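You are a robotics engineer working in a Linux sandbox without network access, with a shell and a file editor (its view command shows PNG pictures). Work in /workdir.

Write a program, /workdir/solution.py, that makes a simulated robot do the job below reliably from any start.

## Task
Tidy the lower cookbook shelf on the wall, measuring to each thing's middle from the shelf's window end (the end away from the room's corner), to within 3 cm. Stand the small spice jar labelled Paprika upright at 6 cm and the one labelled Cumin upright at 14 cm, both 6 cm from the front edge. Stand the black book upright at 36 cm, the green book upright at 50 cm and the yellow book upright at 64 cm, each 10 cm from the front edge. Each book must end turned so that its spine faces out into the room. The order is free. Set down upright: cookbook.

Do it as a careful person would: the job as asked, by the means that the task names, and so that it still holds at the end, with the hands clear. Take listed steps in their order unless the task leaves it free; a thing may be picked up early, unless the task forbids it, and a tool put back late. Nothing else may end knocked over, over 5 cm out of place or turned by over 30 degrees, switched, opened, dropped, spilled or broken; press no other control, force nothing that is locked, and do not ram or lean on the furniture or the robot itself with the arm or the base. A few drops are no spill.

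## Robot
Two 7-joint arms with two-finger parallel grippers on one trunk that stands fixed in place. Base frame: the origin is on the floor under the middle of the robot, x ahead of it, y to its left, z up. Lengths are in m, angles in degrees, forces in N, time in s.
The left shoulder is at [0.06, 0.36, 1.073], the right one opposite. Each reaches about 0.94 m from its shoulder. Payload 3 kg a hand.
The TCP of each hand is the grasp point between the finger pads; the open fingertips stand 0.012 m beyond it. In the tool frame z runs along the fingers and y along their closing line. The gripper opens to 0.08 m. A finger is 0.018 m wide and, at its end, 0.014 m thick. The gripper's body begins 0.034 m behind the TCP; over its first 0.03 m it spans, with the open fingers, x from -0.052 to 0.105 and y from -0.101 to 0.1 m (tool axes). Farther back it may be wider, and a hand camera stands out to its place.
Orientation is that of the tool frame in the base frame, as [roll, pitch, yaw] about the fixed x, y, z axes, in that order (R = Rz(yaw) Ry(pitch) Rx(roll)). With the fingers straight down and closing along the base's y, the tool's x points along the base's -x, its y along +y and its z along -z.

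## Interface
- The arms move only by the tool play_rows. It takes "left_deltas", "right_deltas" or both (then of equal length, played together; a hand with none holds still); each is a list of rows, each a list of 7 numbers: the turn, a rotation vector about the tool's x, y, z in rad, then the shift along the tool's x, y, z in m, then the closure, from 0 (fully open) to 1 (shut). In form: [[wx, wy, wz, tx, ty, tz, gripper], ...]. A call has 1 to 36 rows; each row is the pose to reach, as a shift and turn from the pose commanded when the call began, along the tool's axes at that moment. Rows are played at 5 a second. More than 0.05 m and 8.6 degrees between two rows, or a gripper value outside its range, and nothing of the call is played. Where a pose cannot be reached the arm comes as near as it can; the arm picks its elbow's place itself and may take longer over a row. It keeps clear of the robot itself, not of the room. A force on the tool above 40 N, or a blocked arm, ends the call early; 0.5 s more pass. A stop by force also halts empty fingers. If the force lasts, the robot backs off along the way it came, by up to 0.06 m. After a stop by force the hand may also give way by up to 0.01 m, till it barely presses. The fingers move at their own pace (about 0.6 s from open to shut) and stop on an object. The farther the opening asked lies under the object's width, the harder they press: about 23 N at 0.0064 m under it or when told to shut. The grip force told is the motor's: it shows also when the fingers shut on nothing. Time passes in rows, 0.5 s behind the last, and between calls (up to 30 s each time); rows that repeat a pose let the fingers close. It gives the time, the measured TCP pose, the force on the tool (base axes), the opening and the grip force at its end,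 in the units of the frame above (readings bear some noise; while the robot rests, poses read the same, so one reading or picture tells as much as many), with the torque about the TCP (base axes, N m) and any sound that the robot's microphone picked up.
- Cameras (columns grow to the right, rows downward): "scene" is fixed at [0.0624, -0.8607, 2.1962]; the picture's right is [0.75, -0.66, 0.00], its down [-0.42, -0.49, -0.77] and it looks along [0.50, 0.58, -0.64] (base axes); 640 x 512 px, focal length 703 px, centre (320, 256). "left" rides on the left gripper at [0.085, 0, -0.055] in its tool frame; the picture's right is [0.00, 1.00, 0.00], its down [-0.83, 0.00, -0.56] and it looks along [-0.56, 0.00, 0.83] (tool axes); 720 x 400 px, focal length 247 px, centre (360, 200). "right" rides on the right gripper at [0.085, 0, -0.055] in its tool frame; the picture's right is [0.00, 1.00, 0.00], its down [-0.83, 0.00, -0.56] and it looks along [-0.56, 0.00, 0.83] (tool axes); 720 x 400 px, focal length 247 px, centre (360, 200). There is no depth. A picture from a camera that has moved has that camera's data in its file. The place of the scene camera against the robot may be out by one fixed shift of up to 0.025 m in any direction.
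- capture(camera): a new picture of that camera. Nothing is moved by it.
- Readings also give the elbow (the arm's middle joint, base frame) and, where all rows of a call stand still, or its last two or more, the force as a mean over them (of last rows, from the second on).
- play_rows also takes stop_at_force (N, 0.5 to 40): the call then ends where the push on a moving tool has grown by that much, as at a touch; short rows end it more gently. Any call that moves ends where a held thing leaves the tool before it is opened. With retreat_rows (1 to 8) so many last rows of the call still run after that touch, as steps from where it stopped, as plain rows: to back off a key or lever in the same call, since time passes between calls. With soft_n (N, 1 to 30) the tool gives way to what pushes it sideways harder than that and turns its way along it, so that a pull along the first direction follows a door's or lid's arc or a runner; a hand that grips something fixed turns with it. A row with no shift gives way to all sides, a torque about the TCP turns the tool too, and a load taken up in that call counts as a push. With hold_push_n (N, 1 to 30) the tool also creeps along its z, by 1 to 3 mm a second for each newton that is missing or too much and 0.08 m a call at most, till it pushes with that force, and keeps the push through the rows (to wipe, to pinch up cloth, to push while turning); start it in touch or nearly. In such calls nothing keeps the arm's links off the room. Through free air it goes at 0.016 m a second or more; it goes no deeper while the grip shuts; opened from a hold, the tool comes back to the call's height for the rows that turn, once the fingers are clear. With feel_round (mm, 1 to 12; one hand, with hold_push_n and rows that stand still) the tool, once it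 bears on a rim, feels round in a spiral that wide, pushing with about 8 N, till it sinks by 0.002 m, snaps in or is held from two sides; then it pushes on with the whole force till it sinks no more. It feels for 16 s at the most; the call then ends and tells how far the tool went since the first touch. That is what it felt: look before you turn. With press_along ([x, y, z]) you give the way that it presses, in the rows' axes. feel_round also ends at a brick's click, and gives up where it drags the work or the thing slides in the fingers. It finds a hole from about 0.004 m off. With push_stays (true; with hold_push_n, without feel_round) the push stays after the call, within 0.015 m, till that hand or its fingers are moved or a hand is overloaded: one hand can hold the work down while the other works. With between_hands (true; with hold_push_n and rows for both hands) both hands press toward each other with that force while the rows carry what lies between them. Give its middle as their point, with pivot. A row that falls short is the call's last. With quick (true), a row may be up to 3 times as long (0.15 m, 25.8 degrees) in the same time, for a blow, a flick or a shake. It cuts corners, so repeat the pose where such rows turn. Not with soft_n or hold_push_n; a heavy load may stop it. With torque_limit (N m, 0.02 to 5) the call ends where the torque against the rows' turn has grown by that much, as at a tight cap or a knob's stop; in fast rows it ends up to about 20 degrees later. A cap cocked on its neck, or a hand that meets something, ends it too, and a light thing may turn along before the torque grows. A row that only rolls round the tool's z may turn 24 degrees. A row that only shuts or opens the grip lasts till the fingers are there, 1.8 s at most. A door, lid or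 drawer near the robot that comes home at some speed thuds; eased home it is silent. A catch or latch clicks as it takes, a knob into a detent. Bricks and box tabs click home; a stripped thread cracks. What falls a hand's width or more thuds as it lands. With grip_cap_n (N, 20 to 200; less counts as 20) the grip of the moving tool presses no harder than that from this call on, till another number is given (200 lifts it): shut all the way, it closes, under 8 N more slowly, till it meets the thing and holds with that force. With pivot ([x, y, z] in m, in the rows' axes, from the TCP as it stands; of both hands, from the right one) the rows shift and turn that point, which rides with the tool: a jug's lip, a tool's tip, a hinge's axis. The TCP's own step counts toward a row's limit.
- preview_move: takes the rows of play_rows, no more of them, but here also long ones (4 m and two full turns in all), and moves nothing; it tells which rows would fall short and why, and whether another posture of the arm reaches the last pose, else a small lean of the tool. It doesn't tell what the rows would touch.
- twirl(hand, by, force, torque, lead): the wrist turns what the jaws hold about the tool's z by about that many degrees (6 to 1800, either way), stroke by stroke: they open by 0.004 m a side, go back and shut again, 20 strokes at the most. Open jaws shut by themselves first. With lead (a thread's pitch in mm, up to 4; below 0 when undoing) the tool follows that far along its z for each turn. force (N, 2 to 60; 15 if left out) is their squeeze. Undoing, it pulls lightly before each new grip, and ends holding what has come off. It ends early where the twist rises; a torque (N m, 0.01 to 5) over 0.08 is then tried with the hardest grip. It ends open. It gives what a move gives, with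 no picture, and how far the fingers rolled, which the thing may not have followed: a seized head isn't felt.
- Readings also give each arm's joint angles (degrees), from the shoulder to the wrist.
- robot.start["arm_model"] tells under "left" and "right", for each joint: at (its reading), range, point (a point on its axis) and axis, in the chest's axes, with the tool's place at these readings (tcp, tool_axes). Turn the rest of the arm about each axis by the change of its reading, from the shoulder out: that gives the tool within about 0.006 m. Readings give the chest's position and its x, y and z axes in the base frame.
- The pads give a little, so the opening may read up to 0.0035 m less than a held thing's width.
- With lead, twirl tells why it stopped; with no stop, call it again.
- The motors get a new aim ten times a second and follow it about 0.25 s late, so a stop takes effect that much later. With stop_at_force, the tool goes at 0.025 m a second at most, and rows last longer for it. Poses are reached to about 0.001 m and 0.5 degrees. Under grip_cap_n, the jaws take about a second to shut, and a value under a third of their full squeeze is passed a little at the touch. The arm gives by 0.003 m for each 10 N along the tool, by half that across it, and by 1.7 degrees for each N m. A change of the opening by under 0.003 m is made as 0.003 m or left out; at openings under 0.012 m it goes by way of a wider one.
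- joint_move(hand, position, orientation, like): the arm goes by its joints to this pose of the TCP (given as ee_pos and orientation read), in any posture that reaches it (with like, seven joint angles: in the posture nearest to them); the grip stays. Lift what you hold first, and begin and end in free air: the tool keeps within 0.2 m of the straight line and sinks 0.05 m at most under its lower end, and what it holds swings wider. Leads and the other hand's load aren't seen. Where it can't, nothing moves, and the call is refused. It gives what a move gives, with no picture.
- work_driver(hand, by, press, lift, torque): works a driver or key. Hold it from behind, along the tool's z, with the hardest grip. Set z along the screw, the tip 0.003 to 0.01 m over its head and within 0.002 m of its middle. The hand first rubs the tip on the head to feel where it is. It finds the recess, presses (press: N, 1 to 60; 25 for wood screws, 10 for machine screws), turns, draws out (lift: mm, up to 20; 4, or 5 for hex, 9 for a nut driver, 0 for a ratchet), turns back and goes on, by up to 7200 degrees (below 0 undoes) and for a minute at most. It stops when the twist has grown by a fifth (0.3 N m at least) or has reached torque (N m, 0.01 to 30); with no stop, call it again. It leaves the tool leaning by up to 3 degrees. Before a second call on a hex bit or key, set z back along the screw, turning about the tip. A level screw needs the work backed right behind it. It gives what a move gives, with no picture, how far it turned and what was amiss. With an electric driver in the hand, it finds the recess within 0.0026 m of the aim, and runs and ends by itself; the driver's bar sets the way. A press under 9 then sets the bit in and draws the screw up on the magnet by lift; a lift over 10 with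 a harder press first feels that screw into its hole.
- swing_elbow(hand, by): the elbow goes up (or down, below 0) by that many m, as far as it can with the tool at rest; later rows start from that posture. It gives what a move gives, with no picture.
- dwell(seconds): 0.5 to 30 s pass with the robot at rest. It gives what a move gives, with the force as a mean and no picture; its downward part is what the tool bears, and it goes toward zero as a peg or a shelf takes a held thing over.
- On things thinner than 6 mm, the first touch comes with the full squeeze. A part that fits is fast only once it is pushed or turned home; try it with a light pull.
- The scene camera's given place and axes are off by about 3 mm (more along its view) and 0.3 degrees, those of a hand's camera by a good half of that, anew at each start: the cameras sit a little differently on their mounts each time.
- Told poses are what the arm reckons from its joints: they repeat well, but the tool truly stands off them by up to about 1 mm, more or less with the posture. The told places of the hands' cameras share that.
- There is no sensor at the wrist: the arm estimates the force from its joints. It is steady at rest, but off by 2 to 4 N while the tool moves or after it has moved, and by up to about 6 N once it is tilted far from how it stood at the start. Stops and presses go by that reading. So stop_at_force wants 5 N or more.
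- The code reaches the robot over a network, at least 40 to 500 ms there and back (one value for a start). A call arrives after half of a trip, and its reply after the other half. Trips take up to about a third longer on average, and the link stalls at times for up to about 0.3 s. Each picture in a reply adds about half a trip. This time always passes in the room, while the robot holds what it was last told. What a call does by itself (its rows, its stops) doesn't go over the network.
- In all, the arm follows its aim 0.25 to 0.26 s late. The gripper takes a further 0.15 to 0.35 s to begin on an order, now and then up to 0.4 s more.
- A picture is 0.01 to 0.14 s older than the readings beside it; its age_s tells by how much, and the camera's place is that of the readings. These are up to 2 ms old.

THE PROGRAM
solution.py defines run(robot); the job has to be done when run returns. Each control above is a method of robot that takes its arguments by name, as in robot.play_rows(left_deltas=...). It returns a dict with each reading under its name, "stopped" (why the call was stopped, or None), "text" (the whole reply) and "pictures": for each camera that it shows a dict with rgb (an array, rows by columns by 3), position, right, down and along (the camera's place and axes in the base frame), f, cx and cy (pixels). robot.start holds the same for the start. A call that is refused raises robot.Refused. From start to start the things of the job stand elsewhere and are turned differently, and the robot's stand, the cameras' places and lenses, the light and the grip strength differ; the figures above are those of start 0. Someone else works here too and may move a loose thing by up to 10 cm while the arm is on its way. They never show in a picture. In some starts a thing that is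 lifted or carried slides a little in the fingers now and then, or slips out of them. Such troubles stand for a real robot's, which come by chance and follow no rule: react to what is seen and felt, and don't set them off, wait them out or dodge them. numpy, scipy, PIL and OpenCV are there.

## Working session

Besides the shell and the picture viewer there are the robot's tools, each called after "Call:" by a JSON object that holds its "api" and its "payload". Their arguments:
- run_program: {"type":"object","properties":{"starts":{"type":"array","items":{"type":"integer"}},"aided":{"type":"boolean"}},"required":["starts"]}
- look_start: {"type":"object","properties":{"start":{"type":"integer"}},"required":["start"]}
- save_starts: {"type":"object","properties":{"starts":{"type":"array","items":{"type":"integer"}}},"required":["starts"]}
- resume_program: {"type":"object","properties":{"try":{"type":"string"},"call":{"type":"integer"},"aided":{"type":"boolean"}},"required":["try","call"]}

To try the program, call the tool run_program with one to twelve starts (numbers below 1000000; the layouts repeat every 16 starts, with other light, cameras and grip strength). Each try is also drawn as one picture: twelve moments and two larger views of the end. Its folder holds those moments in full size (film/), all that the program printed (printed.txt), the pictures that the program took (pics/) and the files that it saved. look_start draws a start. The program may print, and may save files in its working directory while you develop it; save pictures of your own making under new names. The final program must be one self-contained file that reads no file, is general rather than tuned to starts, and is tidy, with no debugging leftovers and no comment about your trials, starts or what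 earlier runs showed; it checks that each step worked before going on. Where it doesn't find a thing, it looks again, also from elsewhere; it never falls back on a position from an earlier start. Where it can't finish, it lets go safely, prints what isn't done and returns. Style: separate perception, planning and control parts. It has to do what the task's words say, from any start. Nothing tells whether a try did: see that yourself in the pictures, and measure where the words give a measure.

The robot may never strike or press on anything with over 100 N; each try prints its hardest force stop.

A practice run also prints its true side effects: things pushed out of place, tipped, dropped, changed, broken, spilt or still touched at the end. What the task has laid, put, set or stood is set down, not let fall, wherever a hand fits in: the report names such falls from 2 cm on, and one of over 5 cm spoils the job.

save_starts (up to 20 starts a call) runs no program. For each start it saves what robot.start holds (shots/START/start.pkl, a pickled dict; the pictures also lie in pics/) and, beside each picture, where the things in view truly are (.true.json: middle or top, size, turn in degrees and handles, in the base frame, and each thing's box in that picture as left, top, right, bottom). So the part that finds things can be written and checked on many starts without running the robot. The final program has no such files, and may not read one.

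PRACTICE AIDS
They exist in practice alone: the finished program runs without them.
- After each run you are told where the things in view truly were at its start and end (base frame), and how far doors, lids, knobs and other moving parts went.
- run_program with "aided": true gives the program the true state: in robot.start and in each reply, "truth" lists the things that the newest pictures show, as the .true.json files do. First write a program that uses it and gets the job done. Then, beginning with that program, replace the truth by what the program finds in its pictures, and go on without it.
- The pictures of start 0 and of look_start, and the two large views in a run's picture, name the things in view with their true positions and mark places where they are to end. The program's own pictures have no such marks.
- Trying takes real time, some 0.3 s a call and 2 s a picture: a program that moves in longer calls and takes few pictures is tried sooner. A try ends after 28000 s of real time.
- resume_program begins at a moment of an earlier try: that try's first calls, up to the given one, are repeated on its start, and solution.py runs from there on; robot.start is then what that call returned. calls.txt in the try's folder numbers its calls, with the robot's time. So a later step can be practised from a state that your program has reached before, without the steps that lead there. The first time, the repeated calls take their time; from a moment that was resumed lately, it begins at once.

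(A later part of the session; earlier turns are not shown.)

```bash
cd /workdir; cat src/b_see.py
```

```text
# ======================================================================================
# Perception
# ======================================================================================

# How well each colour goes with each kind of surface, from 0 (if not named) to 1.
SURFACES = {
    "room": {"pale": 0.9, "wood": 0.7, "black": 0.5, "yellow": 0.3, "green": 0.1, "red": 0.2},
    "wall": {"pale": 1.0, "black": 0.4, "wood": 0.2, "yellow": 0.2},
    "board": {"wood": 1.0, "black": 0.4, "red": 0.1, "yellow": 0.1},
    "pages": {"pale": 1.0, "black": 0.5, "green": 0.4, "yellow": 0.5, "wood": 0.2},
    "black cover": {"black": 1.0, "pale": 0.3, "green": 0.3},
    "green cover": {"green": 1.0, "black": 0.4, "pale": 0.3, "yellow": 0.3},
    "yellow cover": {"yellow": 1.0, "black": 0.3, "pale": 0.3, "wood": 0.3, "red": 0.3},
    "black title": {"black": 1.0, "pale": 1.0},
    "green title": {"green": 1.0, "pale": 1.0, "black": 0.4, "yellow": 0.3},
    "yellow title": {"yellow": 1.0, "wood": 0.9, "black": 0.9, "pale": 0.3},
    "red lid": {"red": 1.0, "black": 0.2},
    "green lid": {"green": 1.0, "black": 0.3},
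    "red glass": {"red": 1.0, "pale": 0.8, "yellow": 0.6, "wood": 0.4, "black": 0.4},
    "green glass": {"wood": 0.9, "pale": 0.9, "yellow": 0.8, "black": 0.5},
}
LID_HEIGHT = 0.023
STAYING = 3000           # pixels of evidence that it takes to move an estimate by a metre
WALL_SHADE = 0.004       # the strip of the board that is lost in the shade at the wall


def colour_shares(rgb):
    """How much each pixel looks like each colour, from 0 to 1. Ratios make it proof against shade."""
    def ramp(value, none, full):
        return np.clip((value - none) / (full - none), 0, 1)

    r, g, b = cv2.split(np.log(cv2.GaussianBlur(rgb.astype(np.float32), (0, 0), 0.7) + 8))
    warm, sunny = r - g, g - b
    vivid, dark = ramp(sunny, 0.3, 0.6), ramp(np.maximum(r, g), 4.7, 4.1)
    green = ramp(warm - 0.3 * sunny * dark, 0.02, -0.16) * ramp(sunny, 0.0, 0.15)
    red = ramp(warm - sunny, 0.4, 0.8)
    orange = ramp(warm - 0.29 * sunny, 0.14, 0.24)
    rest = (1 - green) * (1 - red)
    return {"green": green, "red": red, "wood": rest * vivid * orange, "yellow": rest * vivid * (1 - orange),
            "black": rest * (1 - vivid) * dark, "pale": rest * (1 - vivid) * (1 - dark)}


def prism(outline, bottom, top):
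    """The sides and the top of an upright prism, as quads that run anticlockwise seen from outside."""
    low, high = (np.column_stack([outline, np.full(len(outline), z)]) for z in (bottom, top))
    sides = np.stack([low, np.roll(low, -1, 0), np.roll(high, -1, 0), high], 1)
    return sides, np.array([high[[i, i + 1, -i - 2, -i - 1]] for i in range(len(outline) // 2 - 1)])


def block(low, high):
    (x0, y0, z0), (x1, y1, z1) = low, high
    return prism([(x0, y0), (x1, y0), (x1, y1), (x0, y1)], z0, z1)


def surfaces(thing):
    """A thing's quads in its own frame, by kind of surface. All but the last kind show its colour."""
    if not thing.is_jar:
        (front, fore_edge, back, spine), (top,) = block(-thing.half, thing.half)
        margins = [spine * (1, 0.2, 1) + (0, side * thing.half[1], 0) for side in (-0.8, 0.8)]
        return {f"{thing.colour} cover": np.array([front, back, *margins]),
                f"{thing.colour} title": np.array([spine * (1, 0.6, 1)]), "pages": np.array([top, fore_edge])}
    angles = np.linspace(0, 2 * np.pi, 10, endpoint=False)
    ring, top = thing.half[0] * np.column_stack([np.cos(angles), np.sin(angles)]), thing.half[2]
    return {f"{thing.colour} lid": np.vstack(prism(ring, top - LID_HEIGHT, top)),
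            f"{thing.colour} glass": prism(ring, -top, top - LID_HEIGHT)[0]}


BOARD_QUADS = np.vstack(block((0, 0, -SHELF_THICKNESS), (SHELF_DEPTH - WALL_SHADE, SHELF_LENGTH, 0)))
WALL_QUADS = block((SHELF_DEPTH, -0.2, 0), (1, SHELF_LENGTH + 0.2, 0.3))[0][[3]]


class View:
    """One picture. Quads and points are given to it in the base frame."""

    def __init__(self, picture, balls):
        self.height, self.width = picture["rgb"].shape[:2]
        self.eye = np.array(picture["position"])
        self.axes = np.array([picture[name] for name in ("right", "down", "along")])
        self.focal, self.centre = picture["f"], np.array([picture["cx"], picture["cy"]])
        self.shares = colour_shares(picture["rgb"])
        self.fits = {name: sum(weight * self.shares[colour] for colour, weight in colours.items())
                     for name, colours in SURFACES.items()}
        self.clear = self._clear_of(balls)

    def _clear_of(self, balls):
        """1 where none of the balls (x, y, z, radius) that cover the robot is in the way."""
        rows, columns = self.height // 4, self.width // 4
        pixels = 4 * grid(np.arange(rows), np.arange(columns))[:, ::-1] + 2
        rays = unit(np.column_stack([(pixels - self.centre) / self.focal, np.ones(len(pixels))])) @ self.axes
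        offsets = balls[:, :3] - self.eye
        ranges = np.linalg.norm(offsets, axis=1)
        outside = ranges > balls[:, 3]
        margins = (np.arccos(np.clip(rays @ unit(offsets[outside]).T, -1, 1))
                   - np.arcsin(balls[outside, 3] / ranges[outside])).min(1, initial=1.0)
        return (cv2.resize(margins.reshape(rows, columns), (self.width, self.height)) > 0).astype(np.float32)

    def sample(self, image, points):
        """The image's values where the points appear, 0 for those out of view."""
        local = (points - self.eye) @ self.axes.T
        column, row = np.moveaxis(local[..., :2] / np.maximum(local[..., 2:], 1e-3) * self.focal + self.centre, -1, 0)
        inside = (column >= 0) & (column < self.width) & (row >= 0) & (row < self.height)
        return inside * image[(row * inside).astype(int), (column * inside).astype(int)]

    def _scanlines(self, quads, most):
        """Cuts the quads that face the camera into level strips: (quad, row, left, right, height)."""
        corners = (quads.reshape(-1, 4, 3) - self.eye) @ self.axes.T
        edges = np.cross(np.roll(corners, -1, 1), corners)
        depths = corners[..., 2]
        rows = corners[..., 1] / np.maximum(depths, 1e-6) * self.focal + self.centre[1]
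        before = depths.min(1) > 0
        first = np.clip(np.where(before, rows.min(1), 0), 0, self.height)
        last = np.clip(np.where(before, rows.max(1), self.height), 0, self.height)
        shown = np.flatnonzero(((edges[:, 0] * corners[:, 2]).sum(1) > 0) & (last > first) & (depths.max(1) > 0))
        count = int(min(most, (last - first)[shown].max(initial=0) + 1))
        heights = (last - first)[shown, None] / count
        rows = first[shown, None] + heights * (np.arange(count) + 0.5)
        a, b, c = edges[shown].transpose(2, 1, 0)[..., None]
        crossing = self.centre[0] - (b * (rows - self.centre[1]) + c * self.focal) / np.where(a == 0, -1e-12, a)
        left = np.clip(np.where(a > 0, crossing, 0).max(0), 0, self.width)
        right = np.clip(np.where(a > 0, self.width, crossing).min(0), left, self.width)
        return shown, rows, left, right, heights

    def mask(self, quads, margin=0):
        mask = np.zeros((self.height, self.width), np.uint8)
        for rows, left, right in zip(*self._scanlines(quads, self.height)[1:4]):
            outline = np.column_stack([np.append(left, right), np.tile(rows, 2)])[np.tile(right > left, 2)]
            if len(outline):
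                cv2.fillConvexPoly(mask, cv2.convexHull(outline.astype(np.int32)), 1)
        return cv2.dilate(mask, np.ones((2 * margin + 1,) * 2, np.uint8)) > 0

    def tabulate(self, evidence):
        """Running sums along the rows of an image, as total() wants them."""
        return np.pad(np.cumsum(evidence * self.clear, 1, dtype=np.float32), ((0, 0), (1, 0)))

    def total(self, table, quads, most=400):
        """The sum of a tabulated image over the quads, for each of a stack of sets of quads."""
        shown, rows, left, right, heights = self._scanlines(quads, most)
        at_left, at_right = (map_coordinates(table, [rows - 0.5, ends], order=1, mode="nearest")
                             for ends in (left, right))
        return np.bincount(shown // quads.shape[1], ((at_right - at_left) * heights).sum(1), len(quads))


def placed(poses, quads):
    """The quads at each of a stack of poses."""
    return apply(poses[..., None, :, :], quads)


def upright_poses(settings):
    """Poses for rows of (x, y, z, yaw)."""
    poses = np.tile(np.eye(4), (len(settings), 1, 1))
    poses[:, :3, :3] = Rotation.from_euler("z", settings[:, 3:], degrees=True).as_matrix()
    poses[:, :3, 3] = settings[:, :3]
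    return poses


def setting_of(pose):
    return np.append(pose[:3, 3], heading(pose))


def climb(score, setting, steps, levels=3):
    """The nearest peak of a score over (x, y, z, yaw), and its height. A step of 0 stays put."""
    strides = ([0, -1, 1, -2, 2], [0, -1, 1, -2, 2], [0, -1, 1], [0, -1, 1])
    moves = grid(*(step * np.array(stride) if step else [0] for step, stride in zip(steps, strides)))
    for _ in range(levels):
        for _ in range(10):
            scores = score(setting + moves)
            setting = setting + moves[scores.argmax()]
            if scores.argmax() == 0:
                break
        moves = moves / 2.5
    return setting, scores.max()


def search_shelf(views):
    """The pose, among all within reach, at which a wooden board best stands out from pale walls."""
    along = [(x, y, side, 0) for y in np.linspace(0.04, SHELF_LENGTH - 0.04, 9)
             for x, side in ((0, -1), (SHELF_DEPTH, 1))]
    ends = [(x, y, 0, side) for x in np.linspace(0.04, SHELF_DEPTH - 0.04, 5)
            for y, side in ((0, -1), (SHELF_LENGTH, 1))]
    x, y, across, beyond = np.array(along + ends).T
    inner = np.column_stack([x - 0.035 * across, y - 0.035 * beyond, 0 * x])
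    outer = np.column_stack([np.minimum(x + 0.045 * across, SHELF_DEPTH), y + 0.045 * beyond, 0.045 * (across > 0)])
    ahead, aside, yaw = grid(np.arange(0.35, 0.95, 0.025), np.arange(-0.9, 0.1, 0.025), np.arange(-75, 76, 3)).T
    cos, sin = np.cos(np.radians(yaw)), np.sin(np.radians(yaw))
    poses = upright_poses(np.column_stack([cos * ahead - sin * aside, sin * ahead + cos * aside,
                                           np.full(len(yaw), SHELF_HEIGHT), yaw]))
    scores = np.zeros(len(poses))
    for view, height in itertools.product(views, (0, SHELF_SPACING)):
        if view.eye[2] > SHELF_HEIGHT + height + 0.1:
            wood, pale = (cv2.blur(view.shares[colour] * view.clear, (7, 7)) for colour in ("wood", "pale"))
            scores += (view.sample(wood, apply(poses, inner + (0, 0, height)))
                       * view.sample(pale, apply(poses, outer + (0, 0, height)))).mean(1)
    return poses[scores.argmax()]


def fit_shelf(views, pose):
    """The shelf's pose near a guess, and how much of the board there is wood rather than wall."""
    tables = [view.tabulate(view.shares["wood"] - view.shares["pale"]) for view in views]
    middle = transform((SHELF_DEPTH / 2, SHELF_LENGTH / 2, 0))
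    quads = BOARD_QUADS - middle[:3, 3]

    def score(settings):
        return sum(view.total(table, placed(upright_poses(settings), quads)) for view, table in zip(views, tables))

    setting, best = climb(score, setting_of(pose @ middle), (0.012, 0.012, 0, 1.5), levels=5)
    pose = upright_poses(setting[None])[0] @ np.linalg.inv(middle)
    area = sum(view.total(view.tabulate(view.shares["wood"] + view.shares["pale"]),
                          placed(pose[None], BOARD_QUADS))[0] for view in views)
    return pose, best / (area + 500)


class Evidence:
    """What one view says about where a thing stands, given the shelf and the other things."""

    def __init__(self, view, shelf, thing, others):
        self.view, self.shelf, self.thing, self.others = view, shelf, thing, others
        self.surfaces = surfaces(thing)
        self.eye = apply(np.linalg.inv(shelf), view.eye[None])[0]
        rival = view.fits["room"]
        for kind, quads in (("wall", WALL_QUADS), ("board", BOARD_QUADS)):
            rival = np.where(view.mask(placed(shelf, quads)), view.fits[kind], rival)
        self.outlines = []
        for other in others:
            masks = {kind: view.mask(placed(shelf @ other.pose, quads), margin=2)
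                     for kind, quads in surfaces(other).items()}
            for kind, mask in masks.items():
                rival = np.where(mask, np.maximum(rival, view.fits[kind]), rival)
            self.outlines.append(np.logical_or.reduce(list(masks.values())))
        own = view.shares[thing.colour]
        self.gains = {kind: np.minimum(view.fits[kind] - rival, own) for kind in self.surfaces}
        self.tables = {}

    def _hiders(self, settings):
        """For each setting, one bit for each other thing that stands nearer to the camera."""
        bits = np.zeros(len(settings), int)
        for i, other in enumerate(self.others):
            x, y = other.pose[:2, 3]
            beside = np.abs(settings[:, 1] - y) > 0.8 * (other.half[1] + self.thing.half[1])
            nearer = np.abs(settings[:, 1] - self.eye[1]) > abs(y - self.eye[1])
            bits += np.where(beside, nearer, settings[:, 0] > x) << i
        return bits

    def _unhidden(self, bits):
        hidden = [outline for i, outline in enumerate(self.outlines) if bits >> i & 1]
        return ~np.logical_or.reduce(hidden) if hidden else np.ones_like(self.view.clear)

    def gain(self, settings, most):
        """How many more pixels are explained with the thing at each setting than without it."""
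        poses, hiders = self.shelf @ upright_poses(settings), self._hiders(settings)
        gain = np.zeros(len(settings))
        for bits, (kind, quads) in itertools.product(np.unique(hiders), self.surfaces.items()):
            if (bits, kind) not in self.tables:
                self.tables[bits, kind] = self.view.tabulate(self.gains[kind] * self._unhidden(bits))
            gain[hiders == bits] += self.view.total(self.tables[bits, kind], placed(poses[hiders == bits], quads), most)
        return gain

    def verdict(self, setting):
        """How much of its cover or lid is in view at a setting, and how much of that has its colour.
        Both are counted in spines, or lids, seen face on; the latter also in pixels."""
        pose = self.shelf @ upright_poses(setting[None])
        quads = placed(pose, np.vstack(list(self.surfaces.values())[:-1]))
        unhidden = self._unhidden(self._hiders(setting[None])[0])
        face = self.thing.size[1] * (LID_HEIGHT if self.thing.is_jar else self.thing.size[2])
        pixels = face * (self.view.focal / np.linalg.norm(pose[0, :3, 3] - self.view.eye)) ** 2
        seen, coloured = (self.view.total(self.view.tabulate(image), quads)[0]
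                          for image in (unhidden, unhidden * self.view.shares[self.thing.colour]))
        return np.array([seen / pixels, coloured / pixels, coloured])


@dataclass(frozen=True, eq=False)
class Sighting:
    pose: np.ndarray
    gain: float              # pixels that it explains
    sight: float             # how much of it is in view: 1 for a spine, or a lid, seen face on
    match: float             # the share of that which has the thing's colour
    novelty: float           # the share of that again which nothing else accounts for

    @property
    def convincing(self):
        return self.sight > 0.6 and self.match > 0.55


class Finder:
    """Looks for one standing thing in some views."""

    def __init__(self, views, shelf, thing, others):
        self.thing = thing
        self.evidence = [Evidence(view, shelf, thing, others) for view in views]

    def gain(self, settings, most=400):
        return sum(evidence.gain(settings, most) for evidence in self.evidence)

    def at(self, pose):
        setting = setting_of(pose)
        sight, matching, pixels = sum(evidence.verdict(setting) for evidence in self.evidence)
        gain = self.gain(setting[None])[0]
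        return Sighting(pose, gain, sight, matching / max(sight, 1e-6), gain / max(pixels, 1))

    def near(self, pose, turning):
        """The best sighting near a pose. As far as the views can't tell, it is there and square."""
        spine = transform((0 if self.thing.is_jar else -self.thing.half[0], 0, 0))
        guess = setting_of(pose @ spine)

        def score(settings):
            middles = (upright_poses(settings) @ np.linalg.inv(spine))[:, :3, 3]
            strayed = np.linalg.norm((settings - guess)[:, :2], axis=1) + 0.003 * np.abs(settings[:, 3])
            return self.gain(np.column_stack([middles, settings[:, 3]])) - STAYING * strayed

        best, _ = climb(score, guess, (0.006, 0.003, 0, 3 if turning and not self.thing.is_jar else 0))
        return self.at(upright_poses(best[None])[0] @ np.linalg.inv(spine))

    def anywhere(self, count=3, between=(0, SHELF_LENGTH)):
        """Sightings at the most promising places on the shelf, or on a stretch of it."""
        half = self.thing.half
        settings = grid(np.arange(half[0] - 0.02, SHELF_DEPTH - half[0] + 0.01, 0.012),
                        np.arange(*np.clip(between, 0.01, SHELF_LENGTH), 0.012), half[2:],
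                        [0] if self.thing.is_jar else np.arange(-60, 61, 12))
        gains, found = self.gain(settings, most=6), []
        while len(found) < count and gains.max() > 0:
            best = settings[gains.argmax()]
            found.append(self.near(upright_poses(best[None])[0], turning=True))
            gains[np.linalg.norm((settings - best) * (1, 1, 0, 0.001), axis=1) < 0.03] = 0
        return found


@dataclass(eq=False)
class World:
    """Where the shelf and the things are, as far as the pictures tell."""
    things: dict
    lost: set                # names of things not seen yet, or not seen where they were
    shelf: np.ndarray = None

    def known(self, but=None):
        return [thing for name, thing in self.things.items() if name != but and thing.pose is not None]

    def put(self, thing):
        self.things[thing.name] = thing

    def supposing(self, thing):
        """A copy of the world in which one thing stands elsewhere."""
        return replace(self, things={**self.things, thing.name: thing})

    def _finder(self, views, name):
        others = [other for other in self.known(but=name) if other.name not in self.lost]
        return Finder(views, self.shelf, self.things[name], others)

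    def find_shelf(self, views):
        """Finds the shelf, or measures it anew. Returns whether the views show it."""
        pose, match = (None, 0.0) if self.shelf is None else fit_shelf(views, self.shelf)
        if match < 0.5:
            pose, match = fit_shelf(views, search_shelf(views))
        if match >= 0.5:
            self.shelf = pose
        return match >= 0.5

    def survey(self, views):
        """Finds all things in wide views: the books first, and then again, as things hide each other."""
        for thing in 2 * sorted(THINGS, key=lambda thing: thing.is_jar):
            finder, last_pose = self._finder(views, thing.name), self.things[thing.name].pose
            sightings = finder.anywhere() + ([] if last_pose is None else [finder.near(last_pose, turning=True)])
            best = max((s for s in sightings if s.convincing), key=lambda s: s.gain, default=None)
            if best is None:
                self.lost.add(thing.name)
            else:
                self.lost.discard(thing.name)
                self.put(thing.at(best.pose))

    def align(self, views, name, within):
        """Corrects a thing's place by a close view. Returns whether it was within that distance."""
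        thing = self.things[name]
        sighting = self._finder(views, name).near(thing.pose, turning=False)
        if not sighting.convincing or apart(sighting.pose, thing.pose) > within:
            return False
        self.put(thing.at(sighting.pose))
        return True

    def stirred(self, views, name):
        """Whether the views show that a thing is no longer where it was."""
        thing, finder = self.things[name], self._finder(views, name)
        here = finder.at(thing.pose)
        if here.sight <= 1:
            sightings = finder.anywhere(1, between=thing.pose[1, 3] + np.array([-0.11, 0.11]))
        elif here.match > 0.35:
            sightings = [finder.near(thing.pose, turning=False)]
        else:
            return True
        return any(there.convincing and there.novelty > 0.5 and here.gain < 0.6 * there.gain
                   and apart(there.pose, thing.pose) > 0.02 for there in sightings)
```

```bash
cd /workdir; cat src/c_plan.py
```

```text
# ======================================================================================
# Planning
# ======================================================================================

FULL_OPENING = 0.08
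CAMERA_IN_TOOL = np.array([0.085, 0.0, -0.055])
CAMERA_LEAN = 34.0       # degrees between a hand camera's view and the fingers
LIFT = 0.012             # things are carried this high, so that a slip does no harm
STANDOFF = 0.03          # how far the hand stays in front of the shelf between two jobs
MIN_HAND_GAP, GOOD_HAND_GAP = 0.003, 0.009
MIN_ARM_GAP, GOOD_ARM_GAP = 0.008, 0.04
PLACE_TOLERANCE, TURN_TOLERANCE = 0.018, 14.0

# The fixed surroundings, as (low corner, high corner) in the shelf frame.
BOARD = ((0, 0, -SHELF_THICKNESS), (SHELF_DEPTH, SHELF_LENGTH, 0))
CONTENTS = ((0, 0, 0), (SHELF_DEPTH, SHELF_LENGTH, 0.23))   # wherever a thing could stand
FURNITURE = (
    ((0, 0, SHELF_SPACING - SHELF_THICKNESS), (SHELF_DEPTH, SHELF_LENGTH, SHELF_SPACING + 0.12)),
    ((SHELF_DEPTH, -2, -2), (1, 3, 2)),                   # wall
    ((0.04, 0.02, 0.27), (SHELF_DEPTH, 0.06, 0.34)),      # brackets of the upper shelf
    ((0.13, 0.02, 0.20), (SHELF_DEPTH, 0.06, 0.27)),
    ((0.04, 0.82, 0.27), (SHELF_DEPTH, 0.86, 0.34)),
    ((0.13, 0.82, 0.20), (SHELF_DEPTH, 0.86, 0.27)),
    ((-2, 0.9, -2), (1, 3, -0.2)),                        # counters and what stands on them
    ((-2, 1.16, -2), (1, 3, 0.2)),
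    ((-0.45, -2, -2), (1, 0.05, -0.1)),
    ((-0.45, -2, -2), (1, -0.3, 0.15)),
)


def tool_rotation(pitch, yaw=0.0, camera_up=True):
    """Fingers pointing at the wall, dipped by pitch, swung by yaw and closing level."""
    level = np.array([[0.0, 0.0, 1.0], [0.0, -1.0, 0.0], [1.0, 0.0, 0.0]])
    return turn(0.0 if camera_up else 180.0, pitch, yaw) @ level


class HandShape:
    """Points on the surface of a hand, in the tool frame."""

    def __init__(self, spacing):
        self.body = np.vstack([
            box_surface((-0.021, -0.102, -0.06), (0.021, 0.102, -0.034), spacing),
            box_surface((-0.034, -0.102, -0.10), (0.034, 0.102, -0.06), 2 * spacing),
            box_surface((0.03, -0.008, -0.085), (0.07, 0.008, -0.06), spacing),
            box_surface((0.068, -0.018, -0.088), (0.108, 0.018, -0.045), spacing),
        ])
        finger = box_surface((-0.0105, 0, -0.034), (0.0105, 0.014, 0.012), spacing)
        finger[:, 1] *= np.interp(finger[:, 2], (-0.034, -0.004), (1.9, 1.0))
        self.finger = finger

    def points(self, opening):
        finger = self.finger + (0, opening / 2, 0)
        return np.vstack([self.body, finger, finger * (1, -1, 1)])


FINE_HAND, ROUGH_HAND = HandShape(0.009), HandShape(0.035)

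# Balls (x, y, z, radius) in the tool frame round the palm with its camera, and round a shut finger.
PALM = np.array([(0, y, -0.068, 0.037) for y in (-0.075, -0.025, 0.025, 0.075)]
                + [(0.045, 0, -0.072, 0.02), (0.087, 0, -0.066, 0.034)])
FINGER = np.array([(0, 0.007, 0.001, 0.014), (0, 0.015, -0.014, 0.012), (0, 0.021, -0.027, 0.013),
                   (0, 0.024, -0.04, 0.018)])


def distance(points, things=(), boxes=(BOARD,) + FURNITURE, far=0.03):
    """Signed distance from each point to the nearest of these things and boxes, up to far."""
    flat = points.reshape(-1, 3)
    nearest = np.full(len(flat), far)
    x, y, z = np.ascontiguousarray(flat.T)

    def around(middle, half):
        (x0, y0, z0), (x1, y1, z1) = middle - half - far, middle + half + far
        return np.flatnonzero((x > x0) & (x < x1) & (y > y0) & (y < y1) & (z > z0) & (z < z1))

    for low, high in np.array(boxes, float).reshape(-1, 2, 3):
        middle, half = (low + high) / 2, (high - low) / 2
        near = around(middle, half)
        nearest[near] = np.minimum(nearest[near], box_distance(flat[near] - middle, half))
    for thing in things:
        near = around(thing.pose[:3, 3], np.abs(thing.pose[:3, :3]) @ thing.half)
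        nearest[near] = np.minimum(nearest[near], thing_distance(flat[near], thing))
    return nearest.reshape(points.shape[:-1])


def shortfall(value, wanted):
    return np.maximum(0.0, 1.0 - value / wanted) ** 2


class Arm:
    """Kinematics and bulk of one arm in the base frame. Postures come in stacks, in radians."""

    def __init__(self, reading, hand):
        model = reading["arm_model"][hand]
        chest = transform(reading["chest position"],
                          Rotation.from_matrix(np.array(reading["chest axes"]).T).as_matrix())
        self.rest = np.radians(model["at"])
        self.low, self.high = np.radians(model["range"]).T
        self.points = apply(chest, np.array(model["point"]))
        self.axes = unit(np.array(model["axis"]) @ chest[:3, :3].T)
        self.rest_tool = chest @ transform(
            model["tcp"], Rotation.from_matrix(np.array(model["tool_axes"]).T).as_matrix())
        self.cross = np.array([np.cross(np.eye(3), axis) for axis in self.axes])
        self.shoulder = self.points[1]
        self.ball_links, self.ball_centres, self.ball_radii = map(np.array, zip(*self._bulk()))

    def _bulk(self):
        """Balls (link, centre, radius) that cover the arm in its rest posture."""
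        upper = unit(self.points[2] - self.shoulder)
        elbow, wrist, flange = self.points[[3, 4, 6]]
        fore = self.axes[4] * np.sign(self.axes[4] @ (wrist - elbow))
        bulge = self.axes[5] * np.sign(self.axes[0, 2])
        _, y, z = self.rest_tool[:3, :3].T
        balls = [(1, self.shoulder + d * upper, 0.065) for d in (0.18, 0.26)]
        balls += [(2, elbow + d * self.axes[3], 0.062) for d in (-0.055, 0.055)]
        balls += [(3, wrist - d * fore, 0.062) for d in (0.32, 0.26, 0.2)]
        balls += [(4, wrist - d * fore + side * bulge, radius) for d, side, radius in
                  ((0.14, 0.05, 0.045), (0.075, 0.075, 0.045), (0.0, 0.075, 0.055))]
        balls += [(5, wrist, 0.055)] + [(5, flange - d * z, 0.048) for d in (0.145, 0.09, 0.04)]
        balls += [(6, flange - 0.025 * z + d * y, 0.036) for d in (-0.06, 0.06)]
        return balls

    def _links(self, postures):
        angles = (np.atleast_2d(postures) - self.rest)[..., None, None]
        joints = np.tile(np.eye(4), (len(angles), 7, 1, 1))
        spin = np.eye(3) + np.sin(angles) * self.cross + (1 - np.cos(angles)) * (self.cross @ self.cross)
        joints[..., :3, :3] = spin
        joints[..., :3, 3] = self.points - (spin @ self.points[..., None])[..., 0]
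        for i in range(1, 7):
            joints[:, i] = joints[:, i - 1] @ joints[:, i]
        return joints

    def _tool_and_jacobian(self, postures):
        links = self._links(postures)
        tool = links[:, 6] @ self.rest_tool
        axes = (links[..., :3, :3] @ self.axes[..., None])[..., 0]
        levers = tool[:, None, :3, 3] - apply(links, self.points[:, None])[:, :, 0]
        return tool, np.concatenate([np.cross(axes, levers), axes / 4], 2).transpose(0, 2, 1)

    def tool(self, postures):
        return self._links(postures)[:, 6] @ self.rest_tool

    def balls(self, postures):
        return apply(self._links(postures)[:, self.ball_links], self.ball_centres[:, None])[:, :, 0]

    def cover(self, posture, tool, opening):
        """Balls (x, y, z, radius) round the whole arm and its hand."""
        finger = FINGER + (0, opening / 2, 0, 0)
        hand = np.vstack([PALM, finger, finger * (1, -1, 1, 1)])
        return np.vstack([np.column_stack([self.balls(posture)[0], self.ball_radii]),
                          np.column_stack([apply(tool, hand[:, :3]), hand[:, 3]])])

    def slack(self, postures):
        """Degrees left to the nearest joint limit."""
        return np.degrees(np.minimum(postures - self.low, self.high - postures).min(-1))

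    def agility(self, postures):
        """Near zero where the tool can no longer move in some direction."""
        return np.linalg.svd(self._tool_and_jacobian(postures)[1], compute_uv=False)[:, -1]

    def solve(self, targets, seeds, rounds, centring=0.0):
        """Postures near the seeds, and whether they reach the targets. Centring eases the joints."""
        postures = np.array(seeds, float)
        middle, span = (self.low + self.high) / 2, (self.high - self.low) / 2
        for left in range(rounds, -1, -1):
            tool, jacobian = self._tool_and_jacobian(postures)
            spin = Rotation.from_matrix(targets[:, :3, :3] @ tool[:, :3, :3].transpose(0, 2, 1))
            error = np.hstack([targets[:, :3, 3] - tool[:, :3, 3], spin.as_rotvec() / 4])
            if left == 0:
                return postures, np.linalg.norm(error, axis=1) < 0.001
            off_middle = (postures - middle) / span
            drift = -(0.04 * off_middle + 0.25 * off_middle ** 7) * centring * (left > 3)
            rest = error[..., None] - jacobian @ drift[..., None]
            damped = jacobian @ jacobian.transpose(0, 2, 1) + 2e-4 * np.eye(6)
            step = drift + (jacobian.transpose(0, 2, 1) @ np.linalg.solve(damped, rest))[..., 0]
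            step /= np.maximum(1.0, np.abs(step).max(1, keepdims=True) / 0.4)
            postures = np.clip(postures + step, self.low + 0.03, self.high - 0.03)


@dataclass(frozen=True, eq=False)
class Route:
    """One way to move a thing, and the tool poses that follow from it."""
    thing: Thing
    grip: np.ndarray         # the tool's pose in the thing's frame
    target: np.ndarray       # the thing's pose once it is set down
    play: float = 0.024      # by how much the fingers open wider than the thing to go round it
    lane: float = None       # None for straight across, else how far from the front edge it is carried

    @property
    def opening(self):
        return self.thing.size[1] + self.play

    @property
    def release_opening(self):
        return self.thing.size[1] + 0.016

    @property
    def entry(self):
        return way_out(self.thing.pose @ self.grip)[::-1]

    @property
    def exit(self):
        return way_out(self.target @ self.grip)

    @property
    def carry(self):
        grasp, release = self.thing.pose @ self.grip, self.target @ self.grip
        tools = [grasp, shifted(grasp, (0, 0, LIFT))]
        if self.lane is not None:
            tools += [shifted(grasp, (self.lane - self.thing.pose[0, 3], 0, LIFT)),
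                      shifted(release, (self.lane - self.target[0, 3], 0, LIFT))]
        return tools + [shifted(release, LIFT * self._rise), release]

    @property
    def _rise(self):
        """A lifted book swings in the grip and trails its far corner: it is lowered round that."""
        lever = self.thing.half[0] - self.grip[0, 3]
        return np.array([0.0 if self.thing.is_jar else (self.target @ self.grip)[2, 3] / lever, 0.0, 1.0])

    def landing(self, tool):
        """Where the tool goes from anywhere on the way to stand its load firmly on the shelf."""
        return shifted(tool, ((self.target @ self.grip)[2, 3] - 0.002 - tool[2, 3]) * self._rise)

    def left_at(self, tool):
        """The thing as it stands when the tool lets go of it at that pose."""
        pose = tool @ np.linalg.inv(self.grip)
        return self.thing.at(self.thing.standing(*pose[:2, 3], 0.0 if self.thing.is_jar else heading(pose)))

    def waypoints(self):
        return self.entry + self.carry[1:] + self.exit[1:]

    def carry_gap(self, waypoints, others):
        """The least gap that the hand and its load leave along these tool poses."""
        tools = interpolate(waypoints, 0.02, 6)
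        load = apply(tools @ np.linalg.inv(self.grip), skin(self.thing))
        return min(distance(load, others, FURNITURE).min(), hand_gap(waypoints, self.thing.size[1], others))

    def settled(self, others):
        """(route, cost) with the opening and lane that suit the neighbours best, or None."""
        def gap_cost(gap):
            return 2 * shortfall(gap, GOOD_HAND_GAP) if gap >= MIN_HAND_GAP else np.inf

        def cheapest(choices, gap_of):
            best, best_cost = None, np.inf
            for choice, cost in choices:
                if cost < best_cost and (cost := cost + gap_cost(gap_of(choice))) < best_cost:
                    best, best_cost = choice, cost
            return best, best_cost

        route, entry_cost = cheapest(
            [(replace(self, play=play), cost) for play, cost in ((0.026, 0.0), (0.02, 0.1), (0.013, 0.4))],
            lambda choice: hand_gap(choice.entry, choice.opening, others))
        exit_cost = gap_cost(hand_gap(self.exit, self.release_opening, others))
        if not np.isfinite(entry_cost + exit_cost):
            return None
        route, carry_cost = cheapest([(replace(route, lane=lane), cost) for lane, cost in lanes(self.thing)],
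                                     lambda choice: choice.carry_gap(choice.carry, others))
        return route and (route, max(entry_cost, exit_cost) + carry_cost)


def way_out(tool):
    """From a grasp straight back till the fingers are free, then out in front of the shelf."""
    fingers = tool[:3, 2]
    free = shifted(tool, -0.055 * fingers)
    deepest = apply(free, ROUGH_HAND.points(FULL_OPENING))[:, 0].max()
    outward = np.array([-1.0, 0.0, -fingers[2]])
    return [tool, free, shifted(free, max(0.0, STANDOFF + deepest) * outward)]


def hand_gap(waypoints, opening, others):
    return distance(apply(interpolate(waypoints, 0.015, 6), FINE_HAND.points(opening)), others).min()


def lanes(thing):
    """(lane, cost): straight across, or along the shelf at some distance from its front edge."""
    if thing.is_jar:
        return [(None, 0.0), (0.035, 0.4), (0.1, 0.4), (0.17, 0.6)]
    return [(None, 0.0), (thing.half[0], 0.05), (thing.half[0] - 0.025, 0.5)]


def jar_grips(jar):
    """(grip, cost) from many sides for a standing jar, taken by its body under the lid."""
    for (pitch, height), yaw in itertools.product(((12, 0.064), (22, 0.068)), range(-75, 76, 15)):
        rotation = tool_rotation(pitch, yaw)
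        tool = transform(jar.pose[:3, 3] * (1, 1, 0) + (0, 0, height) - 0.003 * rotation[:, 2], rotation)
        yield np.linalg.inv(jar.pose) @ tool, abs(yaw) / 150 + pitch / 200


def book_grips(book):
    """(grip, cost) over the spine. Low and deep is best: the book swings least in such a grip."""
    body = FINE_HAND.body[np.abs(FINE_HAND.body[:, 1]) < 0.03]
    top = book.size[2]
    styles = [(0, True, 0.1), (8, True, 0.1), (15, True, top - 0.06), (22, True, top - 0.045),
              (30, True, top - 0.04), (10, False, 0.13), (22, False, 0.14), (28, False, top - 0.03),
              (34, False, top - 0.022), (40, False, top - 0.018)]
    for pitch, camera_up, height in styles:
        rotation = tool_rotation(pitch, 0, camera_up)
        grips = {depth: transform((depth - book.half[0], 0, height - book.half[2]), rotation)
                 for depth in np.arange(0.029, 0.01, -0.002)}
        clear = [depth for depth, grip in grips.items()
                 if box_distance(apply(grip, body), book.half).min() > 0.004]
        for depth in clear[:7:3]:
            yield grips[depth], (0.03 - depth) * 30 + (height - 0.1) * 6 + 0.3 * (not camera_up)


def routes(thing, place):
    """(route, cost) for all ways to hold a thing and stand it at a place, the most natural first."""
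    found = []
    for grip, cost in (jar_grips if thing.is_jar else book_grips)(thing):
        if thing.is_jar:
            fingers = (thing.pose @ grip)[:3, 2]
            spin = heading(thing.pose) - np.degrees(np.arctan2(fingers[1], fingers[0]))
            found += [(Route(thing, grip, thing.standing(*place, spin + yaw)), cost + abs(yaw) / 100)
                      for yaw in (-25, 0, 25)]
        else:
            found.append((Route(thing, grip, thing.standing(*place)), cost))
    return sorted(found, key=lambda pair: pair[1])


def in_place(thing):
    return (np.linalg.norm(thing.pose[:2, 3] - thing.goal) < PLACE_TOLERANCE
            and (thing.is_jar or abs(heading(thing.pose)) < TURN_TOLERANCE))


def clearings(thing, others):
    """(other thing, place) for moves that may clear the way for a thing, the likeliest first."""
    low, high = sorted((thing.pose[1, 3], thing.goal[1]))
    for other in sorted(others, key=lambda other: abs(other.pose[1, 3] - (low + high) / 2)):
        if low - 0.16 < other.pose[1, 3] < high + 0.16:
            depths = (0.14, 0.06) if other.is_jar else (0.1,)
            spots = [(x, other.pose[1, 3] + by) for by in (0, 0.05, -0.05, 0.11, -0.11, 0.2) for x in depths]
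            for place in [other.goal] + spots:
                if np.linalg.norm(other.pose[:2, 3] - place) > 0.03 and 0.05 < place[1] < SHELF_LENGTH - 0.05:
                    yield other, place


@dataclass(frozen=True, eq=False)
class Plan:
    """A way through the air for one hand, and the route that begins at its end."""
    hand: str
    cost: float
    postures: np.ndarray     # that the arm should pass through on the way
    route: Route = None


class Planner:
    """Chooses hands, grips, viewpoints and ways through the air. It moves nothing."""

    def __init__(self, start):
        self.arms = {hand: Arm(start, hand) for hand in HANDS}
        self.random = np.random.default_rng(0)
        mast = [(-0.18, 0.0, z, 0.04) for z in np.arange(0.8, 1.5, 0.06)] + [(-0.16, 0.0, 1.56, 0.1)]
        feet = [(*(arm.shoulder - (0, 0, d)), 0.095) for arm in self.arms.values() for d in (0, 0.12, 0.24)]
        self.trunk = np.array(mast + feet)

    def arm_gap(self, hand, stack, world, postures, with_hand):
        """For each posture of a stack, its gap to the room, the things and the rest of the robot."""
        arm, idle = self.arms[hand], other_hand(hand)
        shape = ROUGH_HAND.points(FULL_OPENING)
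        balls, tools = arm.balls(stack), arm.tool(stack)
        to_shelf = np.linalg.inv(world.shelf)
        gap = (distance(apply(to_shelf, balls), world.known(), far=0.12) - arm.ball_radii).min(1)
        if with_hand:
            gap = np.minimum(gap, distance(apply(to_shelf @ tools, shape), world.known(),
                                           (BOARD, CONTENTS) + FURNITURE, far=0.06).min(1))
        palm = np.vstack([PALM, (0, 0, -0.015, 0.04)])
        centres = np.concatenate([balls, apply(tools, palm[:, :3])], 1)
        radii = np.append(arm.ball_radii, palm[:, 3])
        idle_tool = self.arms[idle].tool(postures[idle])[0]
        fixed = np.vstack([self.trunk, self.arms[idle].cover(postures[idle], idle_tool, FULL_OPENING)])
        links = np.append(arm.ball_links, np.full(len(palm), 6))
        near, far = links <= 1, links >= 5
        clear = np.linalg.norm(centres[:, ~near, None] - fixed[:, :3], axis=-1) - radii[~near, None] - fixed[:, 3]
        folded = (np.linalg.norm(centres[:, near, None] - centres[:, None, far], axis=-1)
                  - radii[near, None] - radii[far])
        return np.minimum(gap, np.minimum(clear.min((1, 2)), folded.min((1, 2))))

    def _strain(self, hand, stack, world, postures, with_hand):
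        """How awkward each posture is, and its gap."""
        arm, gap = self.arms[hand], self.arm_gap(hand, stack, world, postures, with_hand)
        return (3 * shortfall(arm.slack(stack), 30) + 2 * shortfall(gap, GOOD_ARM_GAP)
                + 4 * shortfall(arm.agility(stack), 0.09)), gap

    def follow(self, hand, stack, paths, world, postures):
        """The worst strain of each posture on its path of tool poses, infinite where it cannot
        follow. The arm follows rows with the least joint motion, as is done here."""
        worst = np.zeros(len(stack))
        alive = np.arange(len(stack))
        for step in range(max(map(len, paths))):
            targets = world.shelf @ np.array([paths[i][min(step, len(paths[i]) - 1)] for i in alive])
            after, good = self.arms[hand].solve(targets, stack, 5)
            strain, gap = self._strain(hand, after, world, postures, False)
            good &= (gap > MIN_ARM_GAP) & (np.abs(after - stack).max(1) < 0.5)
            worst[alive] = np.where(good, np.maximum(worst[alive], strain), np.inf)
            alive, stack = alive[good], after[good]
            if not good.any():
                break
        return worst

    def _openings(self, hand, paths, world, postures, seeds):
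        """(cost, index of the path, posture) for postures in which the paths can be begun."""
        arm = self.arms[hand]
        owner = np.repeat(np.arange(len(paths)), seeds)
        stack = 0.6 * self.random.uniform(arm.low, arm.high, (len(owner), 7)) + 0.2 * (arm.low + arm.high)
        stack[:, [0, 2]] = postures[hand][[0, 2]] + self.random.normal(0, 0.4, (len(owner), 2))
        stack[::seeds] = postures[hand]
        centring = self.random.uniform(0, 1, (len(owner), 1)) ** 2
        stack, good = arm.solve(world.shelf @ np.array([paths[i][0] for i in owner]), stack, 45, centring)
        good &= self.arm_gap(hand, stack, world, postures, True) > MIN_ARM_GAP
        if not good.any():
            return []
        owner, stack = owner[good], stack[good]
        cost = self.follow(hand, stack, [paths[i] for i in owner], world, postures)
        cost += 0.1 * np.linalg.norm(stack - postures[hand], axis=1) + 0.1 * stack[:, 2] ** 2
        return [entry for entry in zip(cost, owner, stack) if np.isfinite(entry[0])]

    def _approach(self, hand, goal, path, world, postures, tries=48):
        """The best (cost, postures) from where the arm is to the start of a path, or None.
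        Curves toward the goal posture only suggest the tool's way; the arm is made to track it."""
        arm, start = self.arms[hand], postures[hand]
        span = np.abs(goal - start).max()
        shares = np.linspace(0, 1, int(span / 0.12) + 8)[1:, None, None]
        bends = self.random.normal(0, 1, (tries, 7)) * np.linspace(0, 0.25 + 0.25 * span, tries)[:, None]
        curves = start + shares * (goal - start) + 4 * shares * (1 - shares) * bends
        ends = np.array([start, goal])
        start_gap, goal_gap = self.arm_gap(hand, ends, world, postures, True)
        trail, worst = np.tile(start, (tries, 1, 1)), np.zeros(tries)
        good = np.ones(tries, bool)
        for share, curve in zip(shares.ravel(), curves):
            stack, reached = arm.solve(arm.tool(curve), trail[:, -1], 5)
            strain, gap = self._strain(hand, stack, world, postures, True)
            needed = min(0.02, min(start_gap + 0.03 * share, goal_gap + 0.03 * (1 - share)) - 0.008)
            good &= reached & (gap > needed) & (np.abs(stack - trail[:, -1]).max(1) < 0.4)
            trail, worst = np.concatenate([trail, stack[:, None]], 1), np.maximum(worst, strain)
        if not good.any():
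            return None
        trail, worst = trail[good], worst[good]
        cost = (self.follow(hand, trail[:, -1], [path] * len(trail), world, postures) + 0.4 * worst
                + 0.1 * np.linalg.norm(np.diff(trail, axis=1), axis=2).sum(1) + 0.1 * trail[:, -1, 2] ** 2)
        return (cost.min(), trail[cost.argmin(), 1:]) if np.isfinite(cost.min()) else None

    def _plans(self, hand, jobs, world, postures, seeds, wanted=4):
        """Plans for the most promising of some jobs, each a (cost, path of tool poses, route)."""
        openings = self._openings(hand, [path for _, path, _ in jobs], world, postures, seeds)
        plans, tried = [], []
        for _, i, goal in sorted(openings, key=lambda entry: entry[0] + jobs[entry[1]][0]):
            if len(plans) == wanted or len(tried) == 3 * wanted:
                break
            if all(np.abs(goal - other).max() > (0.5 if i == j else 0.15) for j, other in tried):
                tried.append((i, goal))
                cost, path, route = jobs[i]
                if found := self._approach(hand, goal, path, world, postures):
                    plans.append(Plan(hand, cost + found[0], found[1], route))
        return plans

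    def moves(self, name, place, world, postures, parked, batch=14):
        """Plans that stand a thing at a place while the other arm is parked, the best first."""
        others, plans = world.known(but=name), []
        candidates = routes(world.things[name], place)
        for first in range(0, len(candidates), batch):
            if any(plan.cost < candidates[first][1] + 0.8 for plan in plans):
                break
            settled = [(route.settled(others), cost) for route, cost in candidates[first:first + batch]]
            jobs = [(cost + found[1], interpolate(found[0].waypoints(), 0.05, 12), found[0])
                    for found, cost in settled if found]
            for hand in HANDS if jobs else ():
                plans += self._plans(hand, jobs, world, {**parked, hand: postures[hand]}, seeds=20)
        return sorted(plans, key=lambda plan: plan.cost)

    def next_moves(self, world, postures, parked):
        """Plans for the next move: a thing to its place, or else something out of its way."""
        for thing in world.known():
            if in_place(thing):
                continue
            if plans := self.moves(thing.name, thing.goal, world, postures, parked):
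                return plans
            for other, place in clearings(thing, world.known(but=thing.name)):
                after = world.supposing(other.at(other.standing(*place)))
                if (self.moves(thing.name, thing.goal, after, parked, parked)
                        and (plans := self.moves(other.name, place, world, postures, parked))):
                    return plans
        return []

    def views(self, hand, eye_y, aim_y, world, postures):
        """Plans that bring a hand's camera before the shelf near eye_y, looking at aim_y."""
        jobs = []
        for back, aside, up, camera_up in itertools.product(
                (0.2, 0.26, 0.32), (-0.12, 0.0, 0.12), (0.2, 0.26, 0.32), (True, False)):
            eye = np.array([-back, eye_y + aside, up])
            sight = unit(np.array([0.06, aim_y, 0.06]) - eye)
            lean = 4 - CAMERA_LEAN if camera_up else CAMERA_LEAN - 10
            rotation = tool_rotation(np.degrees(np.arcsin(-sight[2])) + lean,
                                     np.degrees(np.arctan2(sight[1], sight[0])), camera_up)
            cost = 3 * abs(back - 0.26) + 4 * abs(aside) + 3 * abs(up - 0.26) + 0.4 * (not camera_up)
            jobs.append((cost, [transform(eye - rotation @ CAMERA_IN_TOOL, rotation)], None))
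        return sorted(self._plans(hand, jobs, world, postures, seeds=6, wanted=6), key=lambda plan: plan.cost)
```

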